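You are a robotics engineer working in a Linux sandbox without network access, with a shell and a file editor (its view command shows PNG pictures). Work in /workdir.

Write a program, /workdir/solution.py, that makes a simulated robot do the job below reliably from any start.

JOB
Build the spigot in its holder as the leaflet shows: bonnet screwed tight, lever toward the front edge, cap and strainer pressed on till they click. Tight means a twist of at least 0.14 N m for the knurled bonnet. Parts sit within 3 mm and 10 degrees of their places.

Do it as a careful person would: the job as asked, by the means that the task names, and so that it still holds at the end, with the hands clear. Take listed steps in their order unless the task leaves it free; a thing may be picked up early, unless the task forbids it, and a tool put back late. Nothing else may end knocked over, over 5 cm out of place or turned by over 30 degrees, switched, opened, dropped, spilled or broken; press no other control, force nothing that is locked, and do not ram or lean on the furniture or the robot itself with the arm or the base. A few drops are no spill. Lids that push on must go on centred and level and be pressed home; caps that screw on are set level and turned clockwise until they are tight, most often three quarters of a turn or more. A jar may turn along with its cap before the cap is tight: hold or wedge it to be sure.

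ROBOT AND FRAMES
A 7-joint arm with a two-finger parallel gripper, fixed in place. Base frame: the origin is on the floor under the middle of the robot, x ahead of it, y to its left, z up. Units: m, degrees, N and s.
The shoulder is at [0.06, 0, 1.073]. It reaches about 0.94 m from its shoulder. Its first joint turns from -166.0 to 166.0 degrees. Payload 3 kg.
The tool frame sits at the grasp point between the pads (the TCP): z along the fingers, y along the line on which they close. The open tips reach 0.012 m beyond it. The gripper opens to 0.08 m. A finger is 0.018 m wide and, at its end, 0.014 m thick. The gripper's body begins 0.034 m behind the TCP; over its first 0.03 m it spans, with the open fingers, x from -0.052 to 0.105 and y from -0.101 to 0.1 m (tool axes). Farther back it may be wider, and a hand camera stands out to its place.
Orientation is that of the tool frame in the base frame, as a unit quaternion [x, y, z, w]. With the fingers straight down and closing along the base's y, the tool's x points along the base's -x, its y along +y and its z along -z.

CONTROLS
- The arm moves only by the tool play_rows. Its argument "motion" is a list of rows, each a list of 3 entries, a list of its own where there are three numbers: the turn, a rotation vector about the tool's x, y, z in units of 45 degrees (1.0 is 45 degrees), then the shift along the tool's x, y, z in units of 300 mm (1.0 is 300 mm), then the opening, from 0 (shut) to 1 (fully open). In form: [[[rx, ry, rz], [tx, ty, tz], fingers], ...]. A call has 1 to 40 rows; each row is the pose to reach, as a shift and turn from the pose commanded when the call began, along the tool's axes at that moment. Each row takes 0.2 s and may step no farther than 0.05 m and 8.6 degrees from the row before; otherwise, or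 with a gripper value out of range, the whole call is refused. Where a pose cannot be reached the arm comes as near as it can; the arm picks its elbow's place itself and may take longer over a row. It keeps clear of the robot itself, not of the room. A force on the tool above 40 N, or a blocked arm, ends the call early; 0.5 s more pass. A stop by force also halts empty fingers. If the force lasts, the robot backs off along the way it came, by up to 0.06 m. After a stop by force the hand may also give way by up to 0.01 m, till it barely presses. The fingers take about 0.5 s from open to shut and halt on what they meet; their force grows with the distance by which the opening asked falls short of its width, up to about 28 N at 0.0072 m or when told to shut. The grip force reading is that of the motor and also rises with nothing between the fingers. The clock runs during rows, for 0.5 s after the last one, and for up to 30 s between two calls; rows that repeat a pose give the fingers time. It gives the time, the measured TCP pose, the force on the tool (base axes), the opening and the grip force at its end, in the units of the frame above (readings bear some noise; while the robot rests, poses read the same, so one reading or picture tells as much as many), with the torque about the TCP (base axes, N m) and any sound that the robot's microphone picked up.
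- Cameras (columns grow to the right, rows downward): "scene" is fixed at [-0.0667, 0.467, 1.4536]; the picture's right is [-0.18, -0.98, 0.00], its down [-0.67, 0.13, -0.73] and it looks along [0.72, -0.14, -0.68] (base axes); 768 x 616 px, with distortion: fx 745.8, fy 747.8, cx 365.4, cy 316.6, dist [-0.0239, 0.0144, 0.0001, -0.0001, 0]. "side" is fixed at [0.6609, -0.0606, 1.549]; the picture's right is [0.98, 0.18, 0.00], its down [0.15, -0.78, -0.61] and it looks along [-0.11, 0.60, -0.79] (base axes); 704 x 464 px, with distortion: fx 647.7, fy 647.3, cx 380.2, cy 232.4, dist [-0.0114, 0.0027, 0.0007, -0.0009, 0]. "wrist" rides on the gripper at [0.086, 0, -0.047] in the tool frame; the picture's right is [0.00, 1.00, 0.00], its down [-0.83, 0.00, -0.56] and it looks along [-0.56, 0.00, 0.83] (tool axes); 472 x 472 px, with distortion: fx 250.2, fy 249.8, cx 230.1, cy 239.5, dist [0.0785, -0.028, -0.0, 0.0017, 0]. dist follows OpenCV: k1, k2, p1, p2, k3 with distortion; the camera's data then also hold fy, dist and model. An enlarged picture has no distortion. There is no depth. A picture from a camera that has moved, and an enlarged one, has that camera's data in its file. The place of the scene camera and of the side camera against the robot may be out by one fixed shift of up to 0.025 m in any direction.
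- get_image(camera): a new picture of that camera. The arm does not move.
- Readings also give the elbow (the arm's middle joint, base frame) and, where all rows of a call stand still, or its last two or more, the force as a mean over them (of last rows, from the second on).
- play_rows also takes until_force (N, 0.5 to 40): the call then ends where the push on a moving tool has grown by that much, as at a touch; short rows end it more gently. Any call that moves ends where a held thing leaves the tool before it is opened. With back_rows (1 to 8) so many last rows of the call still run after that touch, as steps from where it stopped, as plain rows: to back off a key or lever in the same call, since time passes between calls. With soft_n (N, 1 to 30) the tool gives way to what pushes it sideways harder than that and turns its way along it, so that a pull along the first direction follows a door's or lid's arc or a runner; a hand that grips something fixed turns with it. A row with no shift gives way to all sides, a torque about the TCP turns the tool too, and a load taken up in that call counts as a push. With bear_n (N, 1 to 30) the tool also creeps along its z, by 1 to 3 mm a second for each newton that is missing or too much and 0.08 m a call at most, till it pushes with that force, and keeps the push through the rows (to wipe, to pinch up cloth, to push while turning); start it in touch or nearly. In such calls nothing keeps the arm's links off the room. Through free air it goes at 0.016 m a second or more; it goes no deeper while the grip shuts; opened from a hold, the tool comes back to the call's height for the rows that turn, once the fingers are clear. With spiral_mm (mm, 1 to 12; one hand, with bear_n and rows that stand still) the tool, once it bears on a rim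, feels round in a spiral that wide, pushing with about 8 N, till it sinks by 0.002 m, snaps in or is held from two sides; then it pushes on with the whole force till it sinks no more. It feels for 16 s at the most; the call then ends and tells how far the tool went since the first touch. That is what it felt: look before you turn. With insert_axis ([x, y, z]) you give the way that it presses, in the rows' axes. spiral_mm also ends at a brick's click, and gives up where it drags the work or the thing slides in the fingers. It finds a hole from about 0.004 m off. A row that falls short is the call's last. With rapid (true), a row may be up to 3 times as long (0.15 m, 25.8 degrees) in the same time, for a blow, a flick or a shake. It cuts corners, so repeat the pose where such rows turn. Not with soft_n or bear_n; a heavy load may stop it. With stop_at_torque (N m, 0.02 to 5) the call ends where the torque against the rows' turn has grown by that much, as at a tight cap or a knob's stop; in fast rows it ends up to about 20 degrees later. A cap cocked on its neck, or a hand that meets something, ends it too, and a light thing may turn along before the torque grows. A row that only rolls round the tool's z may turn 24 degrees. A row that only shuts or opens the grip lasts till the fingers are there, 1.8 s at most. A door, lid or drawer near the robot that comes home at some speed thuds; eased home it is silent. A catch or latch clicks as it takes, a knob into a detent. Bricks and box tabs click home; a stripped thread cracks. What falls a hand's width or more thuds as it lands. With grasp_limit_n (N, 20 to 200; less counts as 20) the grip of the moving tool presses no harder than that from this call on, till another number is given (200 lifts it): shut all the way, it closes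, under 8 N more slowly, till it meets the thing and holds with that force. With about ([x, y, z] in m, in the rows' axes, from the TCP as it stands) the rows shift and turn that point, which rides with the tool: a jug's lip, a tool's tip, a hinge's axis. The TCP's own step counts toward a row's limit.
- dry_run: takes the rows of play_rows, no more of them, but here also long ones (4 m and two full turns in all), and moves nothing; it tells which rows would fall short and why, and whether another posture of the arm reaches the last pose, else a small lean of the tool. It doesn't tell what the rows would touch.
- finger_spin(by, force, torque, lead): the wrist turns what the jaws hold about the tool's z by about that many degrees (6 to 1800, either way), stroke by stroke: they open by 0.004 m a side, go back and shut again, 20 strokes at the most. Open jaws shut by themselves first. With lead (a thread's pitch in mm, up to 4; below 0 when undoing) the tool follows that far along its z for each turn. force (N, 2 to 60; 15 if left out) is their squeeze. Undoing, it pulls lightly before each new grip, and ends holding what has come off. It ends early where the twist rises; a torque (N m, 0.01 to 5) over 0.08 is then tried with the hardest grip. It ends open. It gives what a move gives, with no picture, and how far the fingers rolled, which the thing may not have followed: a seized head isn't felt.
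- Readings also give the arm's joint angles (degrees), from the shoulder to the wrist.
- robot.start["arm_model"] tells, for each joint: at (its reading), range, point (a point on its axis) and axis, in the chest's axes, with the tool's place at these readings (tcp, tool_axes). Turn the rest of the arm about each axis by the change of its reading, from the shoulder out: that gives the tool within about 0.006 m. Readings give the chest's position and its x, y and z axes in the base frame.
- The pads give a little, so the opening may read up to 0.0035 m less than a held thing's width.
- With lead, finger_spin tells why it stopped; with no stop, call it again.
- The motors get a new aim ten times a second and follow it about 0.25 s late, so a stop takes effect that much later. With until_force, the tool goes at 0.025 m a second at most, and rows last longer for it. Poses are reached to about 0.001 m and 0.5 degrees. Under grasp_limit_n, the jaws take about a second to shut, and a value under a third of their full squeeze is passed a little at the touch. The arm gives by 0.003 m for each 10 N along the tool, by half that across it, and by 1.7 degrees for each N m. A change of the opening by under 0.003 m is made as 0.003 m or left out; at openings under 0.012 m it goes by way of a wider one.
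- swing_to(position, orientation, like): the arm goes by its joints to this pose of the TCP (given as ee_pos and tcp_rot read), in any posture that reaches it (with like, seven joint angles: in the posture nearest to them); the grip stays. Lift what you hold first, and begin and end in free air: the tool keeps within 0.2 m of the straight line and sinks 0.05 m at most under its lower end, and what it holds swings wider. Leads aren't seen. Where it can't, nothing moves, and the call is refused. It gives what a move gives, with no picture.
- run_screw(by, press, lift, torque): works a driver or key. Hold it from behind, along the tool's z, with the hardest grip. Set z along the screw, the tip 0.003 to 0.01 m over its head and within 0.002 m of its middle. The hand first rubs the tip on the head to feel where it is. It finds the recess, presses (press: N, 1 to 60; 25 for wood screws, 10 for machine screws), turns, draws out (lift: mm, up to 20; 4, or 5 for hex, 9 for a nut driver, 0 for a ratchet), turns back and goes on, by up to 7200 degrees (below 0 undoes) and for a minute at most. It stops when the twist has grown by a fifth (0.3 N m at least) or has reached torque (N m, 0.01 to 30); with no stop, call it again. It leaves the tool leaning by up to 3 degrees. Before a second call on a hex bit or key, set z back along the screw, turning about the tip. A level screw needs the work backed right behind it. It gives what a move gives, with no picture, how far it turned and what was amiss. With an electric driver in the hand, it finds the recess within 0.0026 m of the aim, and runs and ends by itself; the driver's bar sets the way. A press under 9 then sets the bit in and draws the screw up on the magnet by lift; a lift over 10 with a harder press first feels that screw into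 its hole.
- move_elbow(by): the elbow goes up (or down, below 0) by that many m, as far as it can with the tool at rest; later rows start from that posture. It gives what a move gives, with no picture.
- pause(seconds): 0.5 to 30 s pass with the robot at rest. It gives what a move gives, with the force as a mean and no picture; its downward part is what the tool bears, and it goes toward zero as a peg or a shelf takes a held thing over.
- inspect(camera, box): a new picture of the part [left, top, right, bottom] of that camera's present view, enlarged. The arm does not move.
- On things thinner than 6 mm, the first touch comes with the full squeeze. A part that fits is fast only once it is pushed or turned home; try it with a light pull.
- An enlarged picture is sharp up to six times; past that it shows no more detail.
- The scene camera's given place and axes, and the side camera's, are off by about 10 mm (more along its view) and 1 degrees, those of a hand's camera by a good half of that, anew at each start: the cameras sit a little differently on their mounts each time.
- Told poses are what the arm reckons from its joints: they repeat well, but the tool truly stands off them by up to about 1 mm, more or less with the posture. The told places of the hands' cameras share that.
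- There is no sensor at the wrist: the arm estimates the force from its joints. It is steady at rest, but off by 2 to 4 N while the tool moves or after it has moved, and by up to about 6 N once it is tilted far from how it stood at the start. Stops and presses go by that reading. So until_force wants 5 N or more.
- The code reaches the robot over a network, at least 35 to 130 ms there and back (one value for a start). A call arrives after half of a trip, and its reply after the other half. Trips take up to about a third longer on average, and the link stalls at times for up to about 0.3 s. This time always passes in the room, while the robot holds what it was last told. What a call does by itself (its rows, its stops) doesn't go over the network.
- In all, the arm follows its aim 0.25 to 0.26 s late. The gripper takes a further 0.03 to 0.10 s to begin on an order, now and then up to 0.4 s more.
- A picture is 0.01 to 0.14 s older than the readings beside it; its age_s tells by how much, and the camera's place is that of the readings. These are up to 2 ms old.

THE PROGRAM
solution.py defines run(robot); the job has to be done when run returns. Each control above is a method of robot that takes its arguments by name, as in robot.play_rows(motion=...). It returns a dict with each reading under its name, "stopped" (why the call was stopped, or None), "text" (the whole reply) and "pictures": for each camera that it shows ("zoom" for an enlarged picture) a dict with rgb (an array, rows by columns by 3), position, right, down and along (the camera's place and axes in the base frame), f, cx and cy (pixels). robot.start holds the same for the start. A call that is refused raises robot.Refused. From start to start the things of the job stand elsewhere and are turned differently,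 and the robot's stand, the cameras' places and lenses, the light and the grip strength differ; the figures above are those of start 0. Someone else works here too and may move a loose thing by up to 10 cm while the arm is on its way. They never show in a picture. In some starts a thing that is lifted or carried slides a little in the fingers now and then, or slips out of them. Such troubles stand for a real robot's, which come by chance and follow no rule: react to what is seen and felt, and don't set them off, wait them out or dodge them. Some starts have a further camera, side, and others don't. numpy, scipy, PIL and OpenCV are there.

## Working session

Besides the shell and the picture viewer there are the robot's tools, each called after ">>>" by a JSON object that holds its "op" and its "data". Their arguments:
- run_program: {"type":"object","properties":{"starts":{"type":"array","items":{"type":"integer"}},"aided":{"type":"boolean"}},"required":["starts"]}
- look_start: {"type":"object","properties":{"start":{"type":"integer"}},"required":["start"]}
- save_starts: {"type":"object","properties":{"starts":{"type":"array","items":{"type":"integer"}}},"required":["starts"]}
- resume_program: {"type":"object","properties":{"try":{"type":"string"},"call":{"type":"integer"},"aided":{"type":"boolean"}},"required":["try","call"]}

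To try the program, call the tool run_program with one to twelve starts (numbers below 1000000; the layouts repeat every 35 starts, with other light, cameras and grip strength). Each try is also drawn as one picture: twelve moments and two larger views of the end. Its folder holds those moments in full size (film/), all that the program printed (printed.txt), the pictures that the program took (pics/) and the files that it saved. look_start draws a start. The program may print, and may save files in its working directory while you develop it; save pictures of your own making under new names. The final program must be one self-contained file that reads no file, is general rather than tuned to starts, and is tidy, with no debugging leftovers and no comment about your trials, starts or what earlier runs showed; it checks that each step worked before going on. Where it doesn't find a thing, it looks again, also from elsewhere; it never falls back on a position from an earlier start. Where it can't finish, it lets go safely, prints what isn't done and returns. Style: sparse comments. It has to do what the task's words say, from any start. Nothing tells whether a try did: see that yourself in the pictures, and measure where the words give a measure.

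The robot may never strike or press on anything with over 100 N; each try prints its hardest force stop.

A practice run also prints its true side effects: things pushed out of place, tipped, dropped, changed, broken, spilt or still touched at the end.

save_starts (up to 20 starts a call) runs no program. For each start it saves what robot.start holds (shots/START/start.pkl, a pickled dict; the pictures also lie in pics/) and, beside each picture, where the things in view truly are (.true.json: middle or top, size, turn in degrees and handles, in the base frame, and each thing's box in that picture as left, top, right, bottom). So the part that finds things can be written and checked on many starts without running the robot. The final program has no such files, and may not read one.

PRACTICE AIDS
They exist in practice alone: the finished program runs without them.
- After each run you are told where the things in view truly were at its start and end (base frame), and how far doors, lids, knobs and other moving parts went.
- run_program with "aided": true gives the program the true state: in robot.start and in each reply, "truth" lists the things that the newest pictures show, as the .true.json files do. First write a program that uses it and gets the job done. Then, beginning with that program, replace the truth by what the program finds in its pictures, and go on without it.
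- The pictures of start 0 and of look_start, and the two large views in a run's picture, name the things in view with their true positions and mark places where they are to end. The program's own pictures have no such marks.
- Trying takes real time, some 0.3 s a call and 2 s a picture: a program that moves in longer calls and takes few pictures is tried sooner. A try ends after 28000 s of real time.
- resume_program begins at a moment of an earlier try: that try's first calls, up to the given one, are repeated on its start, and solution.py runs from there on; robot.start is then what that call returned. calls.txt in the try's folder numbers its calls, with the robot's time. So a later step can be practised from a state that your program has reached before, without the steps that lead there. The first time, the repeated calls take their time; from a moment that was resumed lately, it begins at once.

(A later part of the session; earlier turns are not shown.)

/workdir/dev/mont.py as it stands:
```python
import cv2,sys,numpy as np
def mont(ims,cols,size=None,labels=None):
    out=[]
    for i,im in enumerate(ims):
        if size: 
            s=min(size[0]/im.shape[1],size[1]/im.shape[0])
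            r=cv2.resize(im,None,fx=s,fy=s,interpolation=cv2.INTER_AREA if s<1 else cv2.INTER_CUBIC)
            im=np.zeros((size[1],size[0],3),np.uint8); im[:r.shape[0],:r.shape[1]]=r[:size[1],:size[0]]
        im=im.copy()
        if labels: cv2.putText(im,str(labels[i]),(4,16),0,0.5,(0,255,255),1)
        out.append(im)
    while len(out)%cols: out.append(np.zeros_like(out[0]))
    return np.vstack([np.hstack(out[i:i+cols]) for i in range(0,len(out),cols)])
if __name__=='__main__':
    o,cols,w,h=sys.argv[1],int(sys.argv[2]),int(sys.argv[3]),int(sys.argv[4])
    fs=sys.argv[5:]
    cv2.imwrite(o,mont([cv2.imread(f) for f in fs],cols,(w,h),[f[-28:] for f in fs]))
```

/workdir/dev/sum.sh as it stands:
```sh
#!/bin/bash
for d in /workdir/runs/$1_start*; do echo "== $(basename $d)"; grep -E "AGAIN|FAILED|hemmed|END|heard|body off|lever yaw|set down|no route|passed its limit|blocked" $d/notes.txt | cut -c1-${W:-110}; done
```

```bash
cd /workdir && cat src/j_job.py
```

```text
# ---------------------------------------------------------------- taking and leaving parts

class Hands(Bench):

    def __init__(self, robot):
        super().__init__(robot)
        self.planner, self.width, self.squashed = Planner(self.room), 0.0, False

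    def confirm(self, name, extent):
        """Looks closely at a part where it is thought to lie; it is forgotten if it isn't there."""
        shape, T = SHAPES[name], self.poses[name]
        view = self.sight(name, T, 2 * shape.radius + 2 * extent + 6)
        if len(visible(shape, T, view)[0]) < 15:
            return
        upright = abs(T[2, 2]) > 0.999
        wobble = 0.2 if upright else 3
        slack = 5, 5, 0.5, wobble, wobble, 6
        stayed, moved = refine(shape, T, [view], slack), search(shape, [T], [view], (extent, extent, 0), 1.5, slack, keep=6)
        note("   stayed", stayed[1], (inv(T) @ stayed[0])[:3, 3], "moved", moved[1], (inv(T) @ moved[0])[:3, 3])
        T = max((stayed[0], stayed[1] + 0.04), moved, key=lambda fit: fit[1] * self.likeness(name, fit[0], view))[0]
        T, score = swivel(shape, T, [view], PARTS[name].period)
        note(name, "lies", T, score, "change", inv(self.poses[name]) @ T, view, [(shape, T)])
        if self.credible(name, T, score, view):
            T = nudge(T, np.r_[0, 0, 0, np.degrees(np.cross(T[:3, 2] * T[2, 2], Z)) * upright], apply(T, shape.middle))
            self.poses[name] = shift(z=max(self.room.level - apply(T, shape.corners)[:, 2].min(), 0)) @ T
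        elif name not in self.built:
            if norm(self.last_seen.get(name, 0) - T[:3, 3]) < 15:
                self.fallen.add(name)
            self.last_seen[name] = self.poses.pop(name)[:3, 3]
            raise Again(f"the {name} is not where it was")

    def in_hand(self):
        """Measures how the part sits in the fingers."""
        arm, name = self.arm, self.holding
        if arm.opening < 0.5 * self.width or arm.reply["grasp_force"] < 1:
            self.lose()
        view = self.sight(name, arm.tool @ self.held, 2 * SHAPES[name].radius + 20)
        prior, axes = view.tool @ self.held, view.tool[:3, :3]
        if self.squashed:
            # The picture can't tell both a ring's width and its distance.
            starts, play = [(ring_shape(name, arm.opening + more), prior) for more in (0, 0.5, 1, 1.5, 2)], 0.02
        else:
            starts, play = [(SHAPES[name], shift(*axes @ step) @ prior) for step in (0 * X, 3 * X, -3 * X, 3 * Z, -3 * Z)], 2
        fits = [(*refine(shape, T, [view], (play, 0.3, 2, 1, 4, 1.5), (2.5, 1.5, 0.8, 0.4, 0.25), prior, axes), shape) for shape, T in starts]
        T, score, shape = max(fits, key=lambda fit: fit[1])
        if score < FOUND:
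            slid = [view.tool @ turn(Y, a) @ self.held for a in range(-30, 31, 6)]
            T, score = max((T, score), search(shape, slid, [view], (10, 10, 10), 2, (3, 3, 3, 4, 4, 4)), key=lambda fit: fit[1])
        note("in hand", inv(view.tool) @ T, score, "change", (inv(view.tool) @ T - self.held)[:3, 3], rotvec(inv(view.tool) @ T @ inv(self.held)), "open", arm.opening, arm.reply["grasp_force"], view, [(shape, T)])
        if score > 0.3:
            self.held = inv(view.tool) @ T

    def lose(self):
        name, self.holding = self.holding, None
        self.fallen.add(name)
        self.last_seen[name] = self.arm.tool[:3, 3]
        raise Again(f"the {name} has left the fingers")

    def grasp(self, name, choose):
        """Shuts the fingers on a part by the hold that choose(its pose) gives. False if that gives none."""
        arm = self.arm
        for attempt in range(5):
            hold = choose(self.poses[name])
            if hold is None:
                return False
            self.poses[name], self.width, tool = hold.lying, hold.width, hold.lying @ hold.grasp
            note(name, "plan lean %.0f roll %.0f" % (between(-Z, tool[:3, 2]), arm.joints.roll(tool)), "G", hold.grasp, hold.width)
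            if attempt and near(arm.tool, tool @ BACK, 12, 16):
                break
            arm.asked = self.width + PLAY
            if not self.go(tool @ BACK):
                raise Again(f"the way to the {name} is not clear")
            self.confirm(name, 8)
        arm.asked = self.width + PLAY
        arm.move(tool @ BACK)
        try:
            if arm.move(tool @ shift(z=-12), 8, until_force=8):
                raise Again(f"the fingers met something above the {name}")
            self.confirm(name, 3)
            if arm.move(shift(*(self.poses[name] - hold.lying)[:3, 3]) @ tool, 4, until_force=8):
                raise Again(f"the fingers met something beside the {name}")
            lightly = hold.across and name == "gasket"
            arm.grip(self.width - 2.2 if lightly else 0)
            if arm.opening > self.width + 0.7 or lightly and arm.reply["grasp_force"] > 15:
                arm.grip(self.width + PLAY)
                raise Again(f"the fingers caught more than the {name}")
        except Again:
            self.planner.failures.append(tool)
            arm.move(tool @ BACK)
            raise
        self.holding, self.held = name, inv(arm.tool) @ self.poses.pop(name)
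        self.squashed = name in RINGS and hold.across
        if self.squashed:
            self.held = self.held @ turn(Z, heading(self.held[1, :3]) - 90)
        return True

    def lift(self):
        self.arm.move(shift(z=25) @ self.arm.aim, 8)
        self.in_hand()

    def let_go(self):
        arm = self.arm
        arm.ease()
        self.poses[self.holding], self.holding = arm.tool @ self.held, None
        arm.grip(self.width + PLAY)
        arm.move(arm.aim @ BACK, 12)

    def set_down(self):
        """Leaves the held part on a free spot of the bench, or failing that, right below."""
        arm, name = self.arm, self.holding
        for _ in range(4):
            before = self.held
            _, T, settled = self.planner.leave(name, inv(before), self.width, self.planner.free_spots(name))
            if T is None:
                break
            note(name, "set down at", inv(self.poses["holder"]) @ T, "settles", inv(self.poses["holder"]) @ settled)
            arrived = self.go(shift(z=20) @ T @ inv(self.held))
            self.in_hand()
            if arrived and abs(self.held - before).max() < 1:
                arm.move(shift(z=-0.3) @ T @ inv(self.held), 3, loaded=True, until_force=6)
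                self.let_go()
                self.poses[name] = settled
                self.planner.used.append(settled)
                if not near(T, settled, 5, 5) or abs(settled[2, 2]) < 0.5:
                    self.fallen.add(name)
                return
        arm.move(shift(z=self.room.level - arm.aim[2, 3]) @ arm.aim, 5, until_force=6)
        self.let_go()
        self.fallen.add(name)

    def move_aside(self, name):
        if self.grasp(name, lambda T: self.planner.plan_aside(name, T, self.arm.tool)):
            self.lift()
            self.set_down()
            return True
        return False


# ---------------------------------------------------------------- the job

class Job(Hands):

    def seat(self, name):
        return self.poses[PARTS[name].base] @ PARTS[name].seat

    def remeasure(self, names, slack, followers, size):
        """Fits things on the holder afresh, as one piece; their followers are taken to have moved with them."""
        T, shape = self.poses[names[0]], Shape()
        for name in names:
            shape.add(SHAPES[name], inv(T) @ self.poses[name])
        shape.finished(SHAPES[names[0]].middle)
        view = self.sight(names[0], T, size)
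        view.screens = [screen for screen in view.screens if all(screen[0] is not SHAPES[name] for name in names)]
        guesses = [T @ turn(Z, a) for a in np.unique(np.arange(-3, 4) * slack[5])]
        moved = search(shape, guesses, [view], 2.5 * np.array(slack)[[0, 0, 2]], 0.7, (slack[0], slack[0], *slack[2:]))[0]
        stayed, moved = (refine(shape, P, [view], slack, (0.8, 0.4, 0.25), T, T[:3, :3]) for P in (T, moved))
        P, score = moved if moved[1] > stayed[1] + 0.03 else stayed
        note("   again", names[0], inv(T) @ P, score, view, [(shape, P)])
        if score > 0.35:
            for other in {*names, *followers}:
                self.poses[other] = P @ inv(T) @ self.poses[other]

    def check_base(self, name):
        self.remeasure(["holder"], (0.6, 0.6, 0.6, 0, 0, 0), self.built, 125)
        if self.built:
            stack = [other for other in ("body", "bonnet") if other in self.built and other != name or other == "body"]
            self.remeasure(stack, (1.6, 0.5, 0.05, 0, 0, 1.5), self.built, 120)
        if PARTS[name].base == "core" and "cap" not in self.built:
            self.remeasure(["core"], (0.4, 0.4, 0.05, 0.3, 0.3, 2), (), 75)

    def shank_error(self):
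        """The shift from where the shank's tip is thought to be to where it is seen."""
        shape, T = SHAPES["shank"], self.poses["body"]
        view = self.sight("body", T @ shift(*shape.middle - SHAPES["body"].middle), 45)
        P = search(shape, [T], [view], (1.5, 1.5, 1.5), 0.5, (0.5, 0.5, 0.5, 0, 0, 0))[0]
        P, score = refine(shape, P, [view], (0.5, 0.7, 0.5, 0, 0, 0), (0.4, 0.25), T, T[:3, :3])
        note("   shank", (inv(T) @ P)[:3, 3], score, view, [(shape, P)])
        return shift(*(P - T)[:3, 3] * (score > FOUND))

    def insert(self):
        """Brings the held part to its base and in, and lets it go there."""
        arm, name = self.arm, self.holding
        part = PARTS[name]
        for attempt in range(5):
            way = self.planner.deliver(name, self.seat(name), self.held, self.width)
            if way is None:
                break
            relative, drop, error = inv(self.poses[part.base]) @ way[0], way[1], np.eye(4)

            def tool_at(short):
                return error @ self.poses[part.base] @ relative @ shift(z=short) @ inv(self.held)

            note(name, "deliver lean %.0f roll %.0f drop %.1f" % (between(-Z, tool_at(0)[:3, 2]), arm.joints.roll(tool_at(0)), drop))
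            hover, before = tool_at(part.mouth + HOVER), self.held
            perch = tool_at(part.mouth + 16) @ shift(y=-22 if attempt % 2 else 22)
            roomy = self.room.gap(arm.joints.path(hover, perch, 8), self.width, apply(self.held, skin_of(name))) > 3
            arrived = self.go(perch if roomy else hover)
            self.in_hand()
            if not arrived or abs(self.held - before).max() > 2:
                continue
            self.check_base(name)
            arm.move(tool_at(part.mouth + HOVER))
            self.in_hand()
            if name in ON_SHANK:
                error = self.shank_error()
            arm.settle(tool_at(part.mouth + 3))
            arm.clicked = False
            arm.move(tool_at(drop - 0.5), 2.5, loaded=True, until_force=part.force)
            self.in_hand()
            off = inv(error @ self.poses[part.base] @ relative) @ arm.tool @ self.held
            note(name, "inserted", off, arm.force, arm.clicked)
            if off[2, 3] < part.caught:
                return self.let_go()
            arm.move(shift(*(part.mouth + HOVER + 3 - off[2, 3]) * self.seat(name)[:3, 2]) @ arm.tool, 5)
            self.in_hand()
        self.set_down()
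        raise Again(f"the {name} would not go in")

    def shortfall(self, name):
        """How far a part on the holder is from its seat, as seen from here; None if it isn't to be seen there."""
        self.check_base(name)
        part, shape, seat = PARTS[name], SHAPES[name], self.seat(name)
        seat = seat @ turn(Z, heading((inv(seat) @ self.poses.get(name, seat))[:3, 0]))
        view = self.sight(name, seat @ shift(z=part.caught / 2), 2 * shape.radius + part.caught + 14)
        loose = dict(seal=20, gasket=10).get(name, 0)
        turns = grid((0, 0, 12), 2) if name == "lever" else grid((loose, loose, 0), 10)
        guesses = [seat @ shift(z=z) @ turn(cocked) for z in np.arange(1, part.caught + 4, 3) for cocked in turns]
        T = search(shape, guesses, [view], (1.5, 1.5, 1.5), 0.5, np.repeat([0.5, 2 + loose / 3], 3), keep=6)[0]
        prior = frame(T[:3, :3], apply(seat, (0, 0, (inv(seat) @ T)[2, 3])))
        play = 0.7 if loose or name == "body" else 0.3
        slack = play, play, 3, 2, 2, 4 if part.period else 0
        T, score = refine(shape, T, [view], slack, (0.4, 0.25), prior, seat[:3, :3])
        note(name, "on base", inv(self.seat(name)) @ T, score, view, [(shape, T)])
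        if score < FOUND or between(view.eye - seat[:3, 3], seat[:3, 2]) < 18 or not self.credible(name, T, score, view):
            return None
        self.poses[name] = T
        if name not in self.built:
            self.built.append(name)
        return (inv(seat) @ T)[2, 3]

    def measure(self, name):
        """The same, from other sides too if need be."""
        short = self.shortfall(name)
        for _ in self.circle(apply(self.seat(name), SHAPES[name].middle), 3) if short is None else ():
            if (short := self.shortfall(name)) is not None:
                break
        if short is None:
            self.built = [other for other in self.built if other != name]
            self.poses.pop(name, None)
            self.fallen.add(name)
            raise Again(f"the {name} is not on its base")
        return short

    def press(self, name, press, short, force):
        """Pushes a part toward its seat with the fingertips. Returns how far from the press's end they stopped."""
        arm, base = self.arm, PARTS[name].base
        end = self.planner.pressing(name, press, self.seat(name), short)
        if end is None:
            raise Unfinished(f"there is no room to press the {name} home")
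        note(name, "press lean %.0f roll %.0f" % (between(-Z, end[:3, 2]), arm.joints.roll(end)))
        relative, way, arm.asked = inv(self.poses[base]) @ end, -self.seat(name)[:3, 2], press.opening
        before = shift(*-(short - press.leaves + 4) * way)
        if not self.go(before @ end @ BACK):
            return short
        self.check_base(name)
        end, off = self.poses[base] @ relative, (self.poses[name] - self.seat(name))[:3, 3]
        off = np.clip(off - way * (off @ way), -1.3, 1.3) * (name == "seal")
        arm.move(shift(*off) @ before @ end, 10, until_force=8)
        arm.push(end, way, force, 0.5 if press.aside else 4, name in CLICKING, off)
        felt = (end - arm.tool)[:3, 3] @ way
        arm.move(before @ end, 8)
        arm.move(before @ end @ BACK, 15)
        return felt

    def press_home(self, name, short):
        for press in PRESSES[name]:
            for harder in (0, 5, 10, 10):
                if self.arm.clicked and short < 2 if name in CLICKING else short < press.leaves + 0.7:
                    break
                felt, short = self.press(name, press, short, press.force + harder), self.measure(name)
                note(name, "felt", felt, "seen", short)
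                if short < press.leaves + 2:
                    short = min(short, press.leaves + max(felt, 0))
        note("   truth", truths(self.arm, name, "body"))
        if name in CLICKING and not self.arm.clicked:
            self.doubts.append(f"the {name} was not heard to click")
        seat = self.seat(name)
        self.poses[name] = seat @ turn(Z, heading((inv(seat) @ self.poses[name])[:3, 0])) @ shift(z=max(short, 0))
        return short

    def screw(self, short):
        """Turns the bonnet down till it is tight."""
        arm = self.arm
        for _ in range(5):
            tools = [self.seat("bonnet") @ shift(z=short) @ touch(PARTS["bonnet"].grips[0].floor, a, 0) for a in range(0, 360, 10)]
            tool, before = tools[int(np.argmin(self.planner.costs(tools)))], self.poses["body"]
            arm.asked = PARTS["bonnet"].grips[0].width + PLAY
            if not self.go(tool @ BACK):
                continue
            self.check_base("bonnet")
            stuck = arm.move(shift(*(self.poses["body"] - before)[:3, 3]) @ tool, 8, until_force=8)
            tight = not stuck and any(arm.spin(720, 0.27, 2) for _ in range(3))
            arm.move(arm.aim @ BACK, 12)
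            short = self.measure("bonnet")
            if tight and short < 1:
                centring = shift(*(self.poses["bonnet"] - self.seat("bonnet"))[:2, 3])
                self.poses.update({name: centring @ self.poses[name] for name in self.built})
                self.poses["bonnet"] = self.seat("bonnet")
                return short
        raise Unfinished("the bonnet is not tight")

    def read_core(self):
        """The bonnet may have dragged the core round."""
        guesses = [self.seat("core") @ turn(Z, a) for a in range(0, 180, 6)]
        for _ in chain([None], self.circle(apply(guesses[0], 50 * Z), 4)):
            view = self.sight("core", guesses[0] @ shift(z=20), 45)
            T = search(SHAPES["core"], guesses, [view], (2, 2, 1.5), 0.5, (0.6, 0.6, 0.5, 0.3, 0.3, 3), keep=8)[0]
            T, score = swivel(SHAPES["core"], T, [view], 180)
            note("core after bonnet", inv(self.poses["holder"]) @ T, score, view, [(SHAPES["core"], T)])
            if score > 0.58:
                self.poses["core"] = T
                self.poses["core"] = self.seat("core") @ turn(Z, wrap(self.yaw("core"), 180) - self.yaw("liner"))
                return
        raise Unfinished("the core's flats can't be made out")

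    def yaw(self, name):
        return heading((inv(self.poses["holder"]) @ self.poses[name])[:3, 0])

    def point_lever(self):
        """Turns the lever toward the front edge; it has some play on the core, so it first goes a little farther."""
        for _ in range(3):
            yaw = self.yaw("lever")
            note("lever yaw", yaw, "core", self.yaw("core"), truths(self.arm, "bonnet", "core", "lever", "seal"))
            if abs(yaw) < 4 or not self.grasp("lever", lambda T: self.planner.plan_shift("lever", T, T @ turn(Z, -yaw), self.arm.tool)):
                return
            start, past = self.arm.tool @ self.held, -yaw - 5 * np.sign(yaw)
            pivot = shift(*start[:3, 3])
            angles = [*np.linspace(0, past, int(abs(past) / 4) + 2), past, -yaw, -yaw]
            self.arm.follow([pivot @ turn(Z, a) @ inv(pivot) @ start @ inv(self.held) for a in angles], loaded=True)
            note("   turned", self.arm.force, np.array(self.arm.reply["moment"]) * 100)
            self.let_go()
            self.poses["core"] = self.poses["core"] @ turn(Z, -self.yaw("core"))
            self.measure("lever")

    def centre_body(self):
        """The pushes along the shank leave the body at one end of its play in the holder; the strainer draws it back."""
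        for _ in range(3):
            self.check_base("strainer")
            change = self.seat("body") @ inv(self.poses["body"])
            note("body off", inv(self.seat("body")) @ self.poses["body"])
            if abs(apply(change, [self.poses[name][:3, 3] for name in PARTS]) - [self.poses[name][:3, 3] for name in PARTS]).max() < 1.2:
                return
            if not self.grasp("strainer", lambda T: self.planner.plan_shift("strainer", T, change @ T, self.arm.tool)):
                return
            goal = self.seat("body") @ PARTS["strainer"].seat
            goal = goal @ turn(Z, heading((inv(goal) @ self.arm.tool @ self.held)[:3, 0]))
            self.arm.move(shift(*(goal - self.arm.tool @ self.held)[:3, 3] * (1, 1, 0)) @ self.arm.aim, 1, until_force=8)
            self.let_go()
            for name in self.built:
                self.poses[name] = self.poses[name] if name == "strainer" else change @ self.poses[name]

    def locate(self, name):
        """Finds a part that has gone astray, on its base or on the bench."""
        if name in self.poses:
            return
        if name in self.fallen and norm((self.last_seen.get(name, 0) - self.seat(name)[:3, 3])[:2]) < 60:
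            for _ in self.circle(apply(self.seat(name), SHAPES[name].middle), 2):
                if self.shortfall(name) is not None:
                    return
        if not self.hunt(name):
            raise Unfinished(f"the {name} was not found")

    def fit(self, name):
        """One step of the leaflet."""
        self.locate(name)
        if name not in self.built:
            if not self.grasp(name, lambda T: self.planner.plan(name, T, self.seat(name), self.arm.tool)):
                self.make_room(name)
                raise Again(f"the {name} had to be set down first")
            self.lift()
            self.insert()
        short = self.measure(name)
        if name in PRESSES:
            short = self.press_home(name, short)
        elif name == "bonnet":
            short = self.screw(short)
            self.read_core()
        elif name == "lever":
            self.point_lever()
        if short > 2:
            raise Unfinished(f"the {name} did not go home")

    def persist(self, step, *arguments):
        for _ in range(8):
            try:
                return step(*arguments)
            except Again as trouble:
                note("AGAIN", trouble)
                reason = str(trouble)
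        raise Unfinished(reason)

    def make_room(self, name):
        """Moves a part to a free spot, or first a neighbour that is in the hand's way."""
        self.locate(name)
        if not self.move_aside(name):
            loose = [other for other in PARTS if other in self.poses and other not in self.built and other != name]
            other = self.planner.blocker(name, loose, self.arm.tool)
            note("blocker", other)
            self.planner.crowded.append(self.poses[name][:3, 3])
            if other is None or not self.move_aside(other):
                raise Unfinished(f"the {name} can't be reached")
            raise Again(f"the {other} was in the way of the {name}")

    def prepare(self):
        self.find_holder()
        self.survey()
        self.circle_holder()
        note("DONE", "survey")
        for name in list(hemmed_in(self.room, self.arm.tool)):
            note("hemmed in", name)
            with suppress(Unfinished):
                self.persist(self.make_room, name)
        note("DONE", "prepare")

    def build(self):
        for name in PARTS:
            if name not in self.built:
                self.persist(self.fit, name)
                note("DONE", name)
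        self.persist(self.centre_body)

    def withdraw(self):
        if self.holding:
            with suppress(Again):
                self.set_down()
        if "holder" in self.poses and not self.go(self.parking()):
            self.soar(self.parking())
```

>>> {"op": "run_program", "data": {"starts": [14,17,20,21,22,23,24,25], "aided": true}}

```text
start 14: the program ran to its end; ended at 1223 s after 626 calls; force stops 0; side effects: none; picture: runs/056_start14/film.png
truly, at the start (base frame, m): spigot body middle [0.048, 0.653, 0.758], turned 12.0 degrees; valve liner middle [0.16, 0.639, 0.755], turned -30.0 degrees; valve core middle [0.067, 0.561, 0.773], turned -139.0 degrees; stem seal middle [0.359, 0.805, 0.755], turned 11.0 degrees; spigot lever middle [0.287, 0.555, 0.746], turned 88.0 degrees; shank gasket middle [0.37, 0.751, 0.762], turned -79.0 degrees; knurled bonnet middle [0.097, 0.728, 0.75], turned -42.0 degrees; stem cap middle [0.404, 0.585, 0.748], turned -18.0 degrees; mesh strainer middle [0.385, 0.696, 0.757], turned 178.0 degrees; gift bottle middle [-0.077, 0.615, 0.812], turned -25.0 degrees; carrying handle middle [-0.245, 0.576, 0.761], turned 90.0 degrees; handle rest middle [-0.245, 0.575, 0.749], turned 0.0 degrees
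truly, at the end (base frame, m): spigot body middle [0.233, 0.704, 0.792], turned 0.0 degrees; valve liner middle [0.233, 0.704, 0.793], turned -1.0 degrees; valve core middle [0.233, 0.704, 0.811], turned -179.0 degrees; stem seal middle [0.233, 0.704, 0.811], turned -96.0 degrees; spigot lever middle [0.233, 0.683, 0.828], turned 1.0 degrees; shank gasket middle [0.293, 0.704, 0.793], turned 52.0 degrees; knurled bonnet middle [0.233, 0.704, 0.812], turned -62.0 degrees; stem cap middle [0.233, 0.704, 0.843], turned -8.0 degrees; mesh strainer middle [0.385, 0.696, 0.757], turned 177.0 degrees; gift bottle middle [-0.077, 0.615, 0.812], turned -25.0 degrees; gift bottle middle [-0.077, 0.7, 0.812], turned 0.0 degrees; parts rest middle [0.37, 0.75, 0.748], turned 11.0 degrees
  return _methods._mean(a, axis=axis, dtype=dtype,
  ret = ret.dtype.type(ret / rcount)
FAILED Unfinished('the gasket was not found')

start 17: the program ran to its end; ended at 764 s after 453 calls; force stops 0; side effects: none; picture: runs/056_start17/film.png
truly, at the start (base frame, m): spigot body middle [0.459, 0.383, 0.758], turned 90.0 degrees; valve liner middle [0.645, 0.342, 0.755], turned 144.0 degrees; valve core middle [0.63, 0.389, 0.773], turned -40.0 degrees; stem seal middle [0.748, 0.546, 0.755], turned -6.0 degrees; spigot lever middle [0.537, 0.368, 0.746], turned -12.0 degrees; shank gasket middle [0.743, 0.491, 0.762], turned -96.0 degrees; knurled bonnet middle [0.475, 0.493, 0.75], turned 29.0 degrees; stem cap middle [0.697, 0.351, 0.748], turned -108.0 degrees; mesh strainer middle [0.741, 0.434, 0.757], turned 161.0 degrees
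truly, at the end (base frame, m): spigot body middle [0.583, 0.505, 0.792], turned 0.0 degrees; valve liner middle [0.583, 0.505, 0.793], turned -180.0 degrees; valve core middle [0.583, 0.505, 0.811], turned 0.0 degrees; stem seal middle [0.583, 0.506, 0.811], turned -25.0 degrees; spigot lever middle [0.583, 0.484, 0.828], turned 1.0 degrees; shank gasket middle [0.613, 0.505, 0.792], turned 90.0 degrees; knurled bonnet middle [0.583, 0.505, 0.812], turned -20.0 degrees; stem cap middle [0.583, 0.505, 0.843], turned -97.0 degrees; mesh strainer middle [0.65, 0.505, 0.792], turned 90.0 degrees; gift bottle middle [0.273, 0.415, 0.812], turned -25.0 degrees; gift bottle middle [0.273, 0.5, 0.812], turned 0.0 degrees; gift bottle middle [0.273, 0.585, 0.812], turned 25.0 degrees; carrying handle middle [0.105, 0.376, 0.761], turned 90.0 degrees; handle rest middle [0.105, 0.375, 0.749], turned 0.0 degrees
OK []

start 20: the program ran to its end; ended at 296 s after 210 calls; force stops 1, the hardest at 40 N; side effects: none; picture: runs/056_start20/film.png
truly, at the start (base frame, m): spigot body middle [0.224, 0.603, 0.758], turned -131.0 degrees; valve liner middle [0.241, 0.402, 0.755], turned 94.0 degrees; valve core middle [0.387, 0.386, 0.773], turned 166.0 degrees; stem seal middle [0.58, 0.696, 0.755], turned -9.0 degrees; spigot lever middle [0.562, 0.51, 0.746], turned -94.0 degrees; shank gasket middle [0.571, 0.642, 0.762], turned -99.0 degrees; knurled bonnet middle [0.416, 0.675, 0.75], turned -31.0 degrees; stem cap middle [0.593, 0.422, 0.748], turned -11.0 degrees; mesh strainer middle [0.566, 0.585, 0.757], turned 157.0 degrees; gift bottle middle [0.123, 0.465, 0.812], turned -25.0 degrees; carrying handle middle [-0.045, 0.426, 0.761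], turned 90.0 degrees; handle rest middle [-0.045, 0.425, 0.749], turned 0.0 degrees; gift bottle middle [0.123, 0.55, 0.812], turned 0.0 degrees; carrier base middle [-0.045, 0.545, 0.746], turned 0.0 degrees; gift bottle middle [0.123, 0.635, 0.812], turned 25.0 degrees; handle knob middle [-0.105, 0.65, 0.75], turned 0.0 degrees
truly, at the end (base frame, m): spigot body middle [0.435, 0.555, 0.792], turned 0.0 degrees; valve liner middle [0.435, 0.555, 0.794], turned 90.0 degrees; valve core middle [0.435, 0.555, 0.811], turned 90.0 degrees; stem seal middle [0.58, 0.696, 0.755], turned -9.0 degrees; spigot lever middle [0.562, 0.51, 0.746], turned -94.0 degrees; shank gasket middle [0.571, 0.642, 0.762], turned -99.0 degrees; knurled bonnet middle [0.416, 0.675, 0.75], turned -31.0 degrees; stem cap middle [0.593, 0.422, 0.748], turned -11.0 degrees; mesh strainer middle [0.566, 0.585, 0.757], turned 157.0 degrees; gift bottle middle [0.123, 0.465, 0.812], turned -25.0 degrees; gift bottle middle [0.123, 0.55, 0.812], turned 0.0 degrees; gift bottle middle [0.123, 0.635, 0.812], turned 25.0 degrees; parts rest middle [0.571, 0.641, 0.748], turned -9.0 degrees
FAILED Unfinished("the seal can't be reached")

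start 21: the program ran to its end; ended at 722 s after 440 calls; force stops 0; side effects: none; picture: runs/056_start21/film.png
truly, at the start (base frame, m): spigot body middle [0.326, 0.498, 0.758], turned 124.0 degrees; valve liner middle [0.706, 0.582, 0.755], turned -26.0 degrees; valve core middle [0.518, 0.417, 0.773], turned 151.0 degrees; stem seal middle [0.601, 0.632, 0.755], turned 20.0 degrees; spigot lever middle [0.561, 0.443, 0.746], turned 172.0 degrees; shank gasket middle [0.62, 0.581, 0.762], turned -70.0 degrees; knurled bonnet middle [0.437, 0.594, 0.75], turned -67.0 degrees; stem cap middle [0.613, 0.46, 0.748], turned 26.0 degrees; mesh strainer middle [0.644, 0.529, 0.757], turned -173.0 degrees; gift bottle middle [0.223, 0.465, 0.812], turned -25.0 degrees
truly, at the end (base frame, m): spigot body middle [0.533, 0.555, 0.792], turned 0.0 degrees; valve liner middle [0.533, 0.555, 0.793], turned -90.0 degrees; valve core middle [0.533, 0.555, 0.811], turned 178.0 degrees; stem seal middle [0.533, 0.555, 0.811], turned -78.0 degrees; spigot lever middle [0.532, 0.534, 0.828], turned -2.0 degrees; shank gasket middle [0.579, 0.555, 0.792], turned 115.0 degrees; knurled bonnet middle [0.533, 0.555, 0.812], turned -96.0 degrees; stem cap middle [0.533, 0.555, 0.843], turned 25.0 degrees; mesh strainer middle [0.644, 0.528, 0.757], turned -174.0 degrees; gift bottle middle [0.223, 0.465, 0.812], turned -25.0 degrees; gift bottle middle [0.223, 0.55, 0.812], turned 0.0 degrees; gift bottle middle [0.223, 0.635, 0.812], turned 25.0 degrees; carrying handle middle [0.055, 0.426, 0.761], turned 90.0 degrees; parts rest middle [0.62, 0.579, 0.748], turned 20.0 degrees
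FAILED Unfinished('the gasket did not go home')

start 22: the program ran to its end; ended at 940 s after 561 calls; force stops 0; side effects: none; picture: runs/056_start22/film.png
truly, at the start (base frame, m): spigot body middle [0.677, 0.01, 0.758], turned -94.0 degrees; valve liner middle [0.777, -0.299, 0.755], turned 63.0 degrees; valve core middle [0.769, -0.156, 0.773], turned 14.0 degrees; stem seal middle [0.933, -0.057, 0.755], turned -52.0 degrees; spigot lever middle [0.667, -0.114, 0.746], turned -138.0 degrees; shank gasket middle [0.889, -0.09, 0.762], turned -142.0 degrees; knurled bonnet middle [0.753, 0.105, 0.75], turned -64.0 degrees; stem cap middle [0.721, -0.213, 0.748], turned -57.0 degrees; mesh strainer middle [0.847, -0.129, 0.757], turned 114.0 degrees; gift bottle middle [0.486, 0.1, 0.812], turned -70.0 degrees; gift bottle middle [0.547, 0.161, 0.812], turned -45.0 degrees; gift bottle middle [0.607, 0.221, 0.812], turned -20.0 degrees; carrying handle middle [0.34, 0.192, 0.761], turned 45.0 degrees
truly, at the end (base frame, m): spigot body middle [0.769, -0.056, 0.792], turned -45.0 degrees; valve liner middle [0.769, -0.056, 0.793], turned -105.0 degrees; valve core middle [0.769, -0.056, 0.811], turned -46.0 degrees; stem seal middle [0.769, -0.056, 0.811], turned -127.0 degrees; spigot lever middle [0.754, -0.07, 0.828], turned -46.0 degrees; shank gasket middle [0.79, -0.077, 0.792], turned 45.0 degrees; knurled bonnet middle [0.769, -0.055, 0.812], turned -74.0 degrees; stem cap middle [0.769, -0.056, 0.843], turned -51.0 degrees; mesh strainer middle [0.816, -0.103, 0.792], turned -136.0 degrees; gift bottle middle [0.486, 0.1, 0.812], turned -70.0 degrees; gift bottle middle [0.547, 0.161, 0.812], turned -45.0 degrees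; gift bottle middle [0.607, 0.221, 0.812], turned -20.0 degrees; carrying handle middle [0.34, 0.192, 0.761], turned 45.0 degrees; handle rest middle [0.339, 0.191, 0.749], turned -45.0 degrees
OK []

start 23: the program ran to its end; ended at 289 s after 178 calls; force stops 1, the hardest at 40 N; side effects: none; picture: runs/056_start23/film.png
truly, at the start (base frame, m): spigot body middle [0.342, 0.43, 0.758], turned -87.0 degrees; valve liner middle [0.591, 0.465, 0.755], turned 16.0 degrees; valve core middle [0.307, 0.516, 0.773], turned -52.0 degrees; stem seal middle [0.511, 0.656, 0.755], turned -21.0 degrees; spigot lever middle [0.452, 0.459, 0.746], turned 77.0 degrees; shank gasket middle [0.491, 0.604, 0.762], turned -111.0 degrees; knurled bonnet middle [0.246, 0.578, 0.75], turned 84.0 degrees; stem cap middle [0.419, 0.394, 0.748], turned -16.0 degrees; mesh strainer middle [0.475, 0.55, 0.757], turned 146.0 degrees; gift bottle middle [0.073, 0.465, 0.812], turned -25.0 degrees; carrying handle middle [-0.095, 0.426, 0.761], turned 90.0 degrees; gift bottle middle [0.073, 0.55, 0.812], turned 0.0 degrees; handle rest middle [-0.095, 0.425, 0.749], turned 0.0 degrees; carrier base middle [-0.095, 0.545, 0.746], turned 0.0 degrees; gift bottle middle [0.073, 0.635, 0.812], turned 25.0 degrees; handle knob middle [-0.155, 0.65, 0.75], turned 0.0 degrees
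truly, at the end (base frame, m): spigot body middle [0.385, 0.554, 0.792], turned 0.0 degrees; valve liner middle [0.385, 0.554, 0.793], turned 11.0 degrees; valve core middle [0.385, 0.554, 0.811], turned -88.0 degrees; stem seal middle [0.511, 0.656, 0.755], turned -21.0 degrees; spigot lever middle [0.452, 0.459, 0.746], turned 77.0 degrees; shank gasket middle [0.491, 0.604, 0.762], turned -111.0 degrees; knurled bonnet middle [0.246, 0.578, 0.75], turned 84.0 degrees; stem cap middle [0.419, 0.394, 0.748], turned -16.0 degrees; mesh strainer middle [0.475, 0.55, 0.757], turned 146.0 degrees; gift bottle middle [0.073, 0.465, 0.812], turned -25.0 degrees; gift bottle middle [0.073, 0.55, 0.812], turned 0.0 degrees; parts rest middle [0.491, 0.604, 0.748], turned -21.0 degrees; gift bottle middle [0.073, 0.635, 0.812], turned 25.0 degrees
FAILED Unfinished("the seal can't be reached")

start 24: the program ran to its end; ended at 696 s after 445 calls; force stops 0; side effects: none; picture: runs/056_start24/film.png
truly, at the start (base frame, m): spigot body middle [0.219, 0.372, 0.758], turned -16.0 degrees; valve liner middle [0.14, 0.649, 0.755], turned -122.0 degrees; valve core middle [0.328, 0.459, 0.773], turned 16.0 degrees; stem seal middle [0.408, 0.648, 0.755], turned 23.0 degrees; spigot lever middle [0.351, 0.409, 0.746], turned 97.0 degrees; shank gasket middle [0.43, 0.597, 0.762], turned -67.0 degrees; knurled bonnet middle [0.289, 0.662, 0.75], turned 115.0 degrees; stem cap middle [0.46, 0.411, 0.748], turned -179.0 degrees; mesh strainer middle [0.457, 0.546, 0.757], turned -170.0 degrees
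truly, at the end (base frame, m): spigot body middle [0.283, 0.555, 0.792], turned 0.0 degrees; valve liner middle [0.283, 0.555, 0.793], turned 179.0 degrees; valve core middle [0.283, 0.555, 0.811], turned 0.0 degrees; stem seal middle [0.283, 0.555, 0.811], turned -74.0 degrees; spigot lever middle [0.283, 0.534, 0.828], turned -179.0 degrees; shank gasket middle [0.313, 0.555, 0.792], turned -90.0 degrees; knurled bonnet middle [0.283, 0.555, 0.812], turned 176.0 degrees; stem cap middle [0.283, 0.555, 0.843], turned -160.0 degrees; mesh strainer middle [0.35, 0.555, 0.792], turned -90.0 degrees; gift bottle middle [-0.027, 0.465, 0.812], turned -25.0 degrees; parts rest middle [0.43, 0.597, 0.748], turned 23.0 degrees; gift bottle middle [-0.027, 0.55, 0.812], turned 0.0 degrees; gift bottle middle [-0.027, 0.635, 0.812], turned 25.0 degrees
OK []

start 25: the program ran to its end; ended at 1327 s after 774 calls; force stops 0; side effects: none; picture: runs/056_start25/film.png
truly, at the start (base frame, m): spigot body middle [0.225, 0.475, 0.758], turned 119.0 degrees; valve liner middle [0.373, 0.415, 0.755], turned -114.0 degrees; valve core middle [0.324, 0.458, 0.773], turned -101.0 degrees; stem seal middle [0.546, 0.725, 0.755], turned 18.0 degrees; spigot lever middle [0.486, 0.462, 0.746], turned 78.0 degrees; shank gasket middle [0.563, 0.672, 0.762], turned -72.0 degrees; knurled bonnet middle [0.308, 0.659, 0.75], turned 35.0 degrees; stem cap middle [0.592, 0.483, 0.748], turned -6.0 degrees; mesh strainer middle [0.584, 0.619, 0.757], turned -176.0 degrees; gift bottle middle [0.123, 0.515, 0.812], turned -25.0 degrees; gift bottle middle [0.123, 0.6, 0.812], turned 0.0 degrees; gift bottle middle [0.123, 0.685, 0.812], turned 25.0 degrees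; carrying handle middle [-0.045, 0.476, 0.761], turned 90.0 degrees; handle rest middle [-0.045, 0.475, 0.749], turned 0.0 degrees; carrier base middle [-0.045, 0.595, 0.746], turned 0.0 degrees
truly, at the end (base frame, m): spigot body middle [0.432, 0.605, 0.798], turned 3.0 degrees; valve liner middle [0.431, 0.605, 0.798], turned -88.0 degrees; valve core middle [0.422, 0.606, 0.814], turned 176.0 degrees; stem seal middle [0.422, 0.605, 0.814], turned -108.0 degrees; spigot lever middle [0.409, 0.585, 0.828], turned -11.0 degrees; shank gasket middle [0.458, 0.607, 0.812], turned 48.0 degrees; knurled bonnet middle [0.422, 0.606, 0.814], turned 31.0 degrees; stem cap middle [0.406, 0.606, 0.841], turned -1.0 degrees; mesh strainer middle [0.556, 0.597, 0.756], turned -97.0 degrees; gift bottle middle [0.123, 0.515, 0.812], turned -25.0 degrees; gift bottle middle [0.123, 0.6, 0.812], turned 0.0 degrees; gift bottle middle [0.123, 0.685, 0.812], turned 25.0 degrees
FAILED Unfinished('the strainer is not on its base')
```

```bash
cd /workdir && dev/sum.sh 056; cat dev/n.sh; cat dev/sv.py
```

```text
== 056_start14
c301 lever yaw 8.81 core 6.70 [('core', [0.236, 0.705, 0.811], -171.0, 0), ('seal', [0.237, 0.705, 0.811], -88
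c315 lever yaw -0.30 core -1.13 [('core', [0.236, 0.705, 0.811], 180.0, 0), ('seal', [0.237, 0.705, 0.811], -9
c351    heard snap in play_rows
c401 AGAIN the gasket is not on its base
c623 FAILED Traceback (most recent call last):
c624 END cpu 615 real 1621
== 056_start17
c33 hemmed in strainer
c44 strainer set down at [-162.4 88.8 11.6 | z 0.172 -0.985 -0.000 yaw -173.6] settles [-162.4 88.8 11.6 | z 0
c287 lever yaw -86.68 core -85.34 [('core', [0.587, 0.505, 0.811], -87.0, 0), ('seal', [0.587, 0.505, 0.811], 
c302 lever yaw 1.01 core -0.06 [('core', [0.586, 0.505, 0.811], 1.0, 0), ('seal', [0.587, 0.506, 0.811], -25.0
c339    heard snap in play_rows
c440    heard snap in play_rows
c447 body off [-2.12 0.19 0.05 | -0.1 0.3 1.0]
c453 END cpu 204 real 1008
== 056_start20
c34 hemmed in seal
c145    stopped: stopped in row 2: the force on the tool passed its limit at 40 N (the readings are from after
c209 FAILED Traceback (most recent call last):
c210 END cpu 100 real 490
== 056_start21
c37 hemmed in seal
c46 seal set down at [-120.0 -145.0 5.0 | z -0.122 0.096 0.988 yaw 140.5] settles [-120.0 -145.0 2.9 | z 0.003
c53 hemmed in gasket
c63 gasket set down at [-100.0 -65.0 15.7 | z 0.880 -0.475 -0.002 yaw -118.8] settles [-100.0 -65.0 15.7 | z 0
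c327 lever yaw -87.43 core -87.88 [('core', [0.538, 0.555, 0.811], 92.0, 0), ('seal', [0.538, 0.555, 0.811], -
c344 lever yaw -0.15 core 0.62 [('core', [0.538, 0.556, 0.811], 180.0, 0), ('seal', [0.538, 0.556, 0.811], -76
c379    heard snap in play_rows
c428    no route [623.1 543.7 840.5 | z -0.347 0.239 -0.907 yaw -173.5] [614.8 542.6 840.6 | z -0.344 0.244 -0
c431    no route [623.1 543.7 840.5 | z -0.347 0.239 -0.907 yaw -173.5] [614.8 542.5 840.6 | z -0.343 0.245 -0
c434    no route [623.1 543.7 840.5 | z -0.347 0.239 -0.907 yaw -173.5] [614.8 542.5 840.6 | z -0.343 0.245 -0
c437 FAILED Traceback (most recent call last):
c437    no route [623.1 543.7 840.5 | z -0.347 0.239 -0.907 yaw -173.5] [385.3 379.8 1050.0 | z -0.000 0.000 -
c440 END cpu 196 real 969
== 056_start22
c34 hemmed in seal
c46 seal set down at [-160.0 -145.0 5.3 | z -0.017 -0.156 0.988 yaw 84.3] settles [-160.0 -145.0 2.3 | z 0.001
c53 hemmed in strainer
c63 core set down at [-140.0 -85.0 -1.0 | z 0.001 -0.001 1.000 yaw 70.4] settles [-140.0 -85.0 -1.0 | z 0.001 
c66 core set down at [-140.0 -85.0 -1.0 | z 0.001 -0.001 1.000 yaw 70.4] settles [-140.0 -85.0 -1.0 | z 0.001 
c68 core set down at [-140.0 -85.0 -1.0 | z 0.001 -0.001 1.000 yaw 70.4] settles [-140.0 -85.0 -1.0 | z 0.001 
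c73 AGAIN the core was in the way of the strainer
c83 strainer set down at [-86.5 -128.9 11.4 | z -0.961 0.275 0.001 yaw -123.4] settles [-86.5 -128.9 11.4 | z 
c124 AGAIN the liner has left the fingers
c185 liner set down at [-155.2 11.6 3.5 | z -0.265 0.187 0.946 yaw 143.1] settles [-160.0 15.0 -0.7 | z 0.001 
c188 liner set down at [-155.2 11.6 3.5 | z -0.265 0.188 0.946 yaw 143.1] settles [-160.0 15.0 -0.7 | z 0.001 
c193 AGAIN the liner had to be set down first
c418 lever yaw -8.65 core -12.87 [('core', [0.772, -0.059, 0.811], -57.0, 0), ('seal', [0.772, -0.059, 0.811],
c433 lever yaw -2.28 core -1.39 [('core', [0.773, -0.058, 0.811], -47.0, 0), ('seal', [0.772, -0.059, 0.811], 
c469    heard snap in play_rows
c549    heard snap in play_rows
c557 body off [-1.39 -0.29 0.26 | 0.3 -0.1 -2.0]
c561 END cpu 330 real 1235
== 056_start23
c36 hemmed in seal
c149    stopped: stopped in row 2: the force on the tool passed its limit at 40 N (the readings are from after
c177 FAILED Traceback (most recent call last):
c178 END cpu 139 real 519
== 056_start24
c263 AGAIN the lever has left the fingers
c301 lever yaw 59.47 core 64.17 [('core', [0.287, 0.556, 0.811], 60.0, 0), ('seal', [0.286, 0.555, 0.811], -15
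c318 lever yaw -0.21 core -0.13 [('core', [0.287, 0.556, 0.811], 0.0, 0), ('seal', [0.286, 0.556, 0.811], -74.
c354    heard snap in play_rows
c434    heard snap in play_rows
c443 body off [-0.74 0.55 0.49 | 0.6 0.0 -0.7]
c445 END cpu 209 real 946
== 056_start25
c37 hemmed in seal
c49 seal set down at [-140.0 -45.0 5.4 | z -0.117 -0.104 0.988 yaw 40.7] settles [-140.0 -45.0 2.4 | z 0.000 -
c58 hemmed in strainer
c69 strainer set down at [-37.6 -111.2 11.5 | z -0.171 -0.985 -0.000 yaw 169.8] settles [-37.6 -111.2 11.5 | z
c301 lever yaw -1.34 core 2.28 [('core', [0.437, 0.605, 0.811], 178.0, 0), ('seal', [0.437, 0.604, 0.811], -10
c338    heard snap in play_rows
c353 AGAIN the fingers caught more than the gasket
c463 AGAIN the strainer is not on its base
c551 AGAIN the strainer is not on its base
c571 strainer set down at [-146.2 -142.5 10.9 | z -0.984 -0.179 0.000 yaw 100.4] settles [-146.2 -142.5 10.9 |
c580 AGAIN the strainer had to be set down first
c583 AGAIN the strainer is not where it was
c642 AGAIN the strainer is not on its base
c669 AGAIN the fingers met something beside the strainer
c711 AGAIN the strainer is not on its base
c772 AGAIN the strainer is not on its base
c772 FAILED Traceback (most recent call last):
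c774 END cpu 666 real 1807
#!/bin/bash
# usage: n.sh run from to  -- compact notes between two patterns
sed -n "/${2:-.}/,/${3:-^NEVER}/p" /workdir/runs/$1/notes.txt | grep -v "again holder" | sed 's/stopped: stopped in row \([0-9]*\): the force.*as far along as the tool got/STOP row \1/; s/; chest.*//' | cut -c1-${W:-165}
# usage: sv.py cols size run sel [run sel ...]
import sys,pickle,cv2,numpy as np,glob
sys.path.insert(0,'/workdir/dev')
from mont import mont
ims=[];lab=[]; cols,sz=int(sys.argv[1]),int(sys.argv[2]); args=sys.argv[3:]
for run,sel in zip(args[::2],args[1::2]):
    L=pickle.load(open(f'/workdir/runs/{run}/log.pkl','rb'))['views']; idx=[]
    for t in sel.split(','):
        if ':' in t: a,b=t.split(':'); idx+=list(range(len(L)))[slice(int(a) if a else None,int(b) if b else None)]
        elif t: idx.append(int(t)%len(L))
    for i in idx:
        im=cv2.imdecode(L[i]['png'],1)[:,:,::-1].copy()
        for at,ok in L[i].get('marks',[]):
            for a,o in zip(at,ok): cv2.circle(im,tuple(int(round(x*8)) for x in a),10,(0,255,0) if o else (255,0,255),-1,cv2.LINE_AA,3)
        ims.append(im); lab.append(f'{run.split("start")[-1]} #{i}')
cv2.imwrite('/workdir/v/m1.png',mont(ims,cols,(sz,sz),lab))
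```

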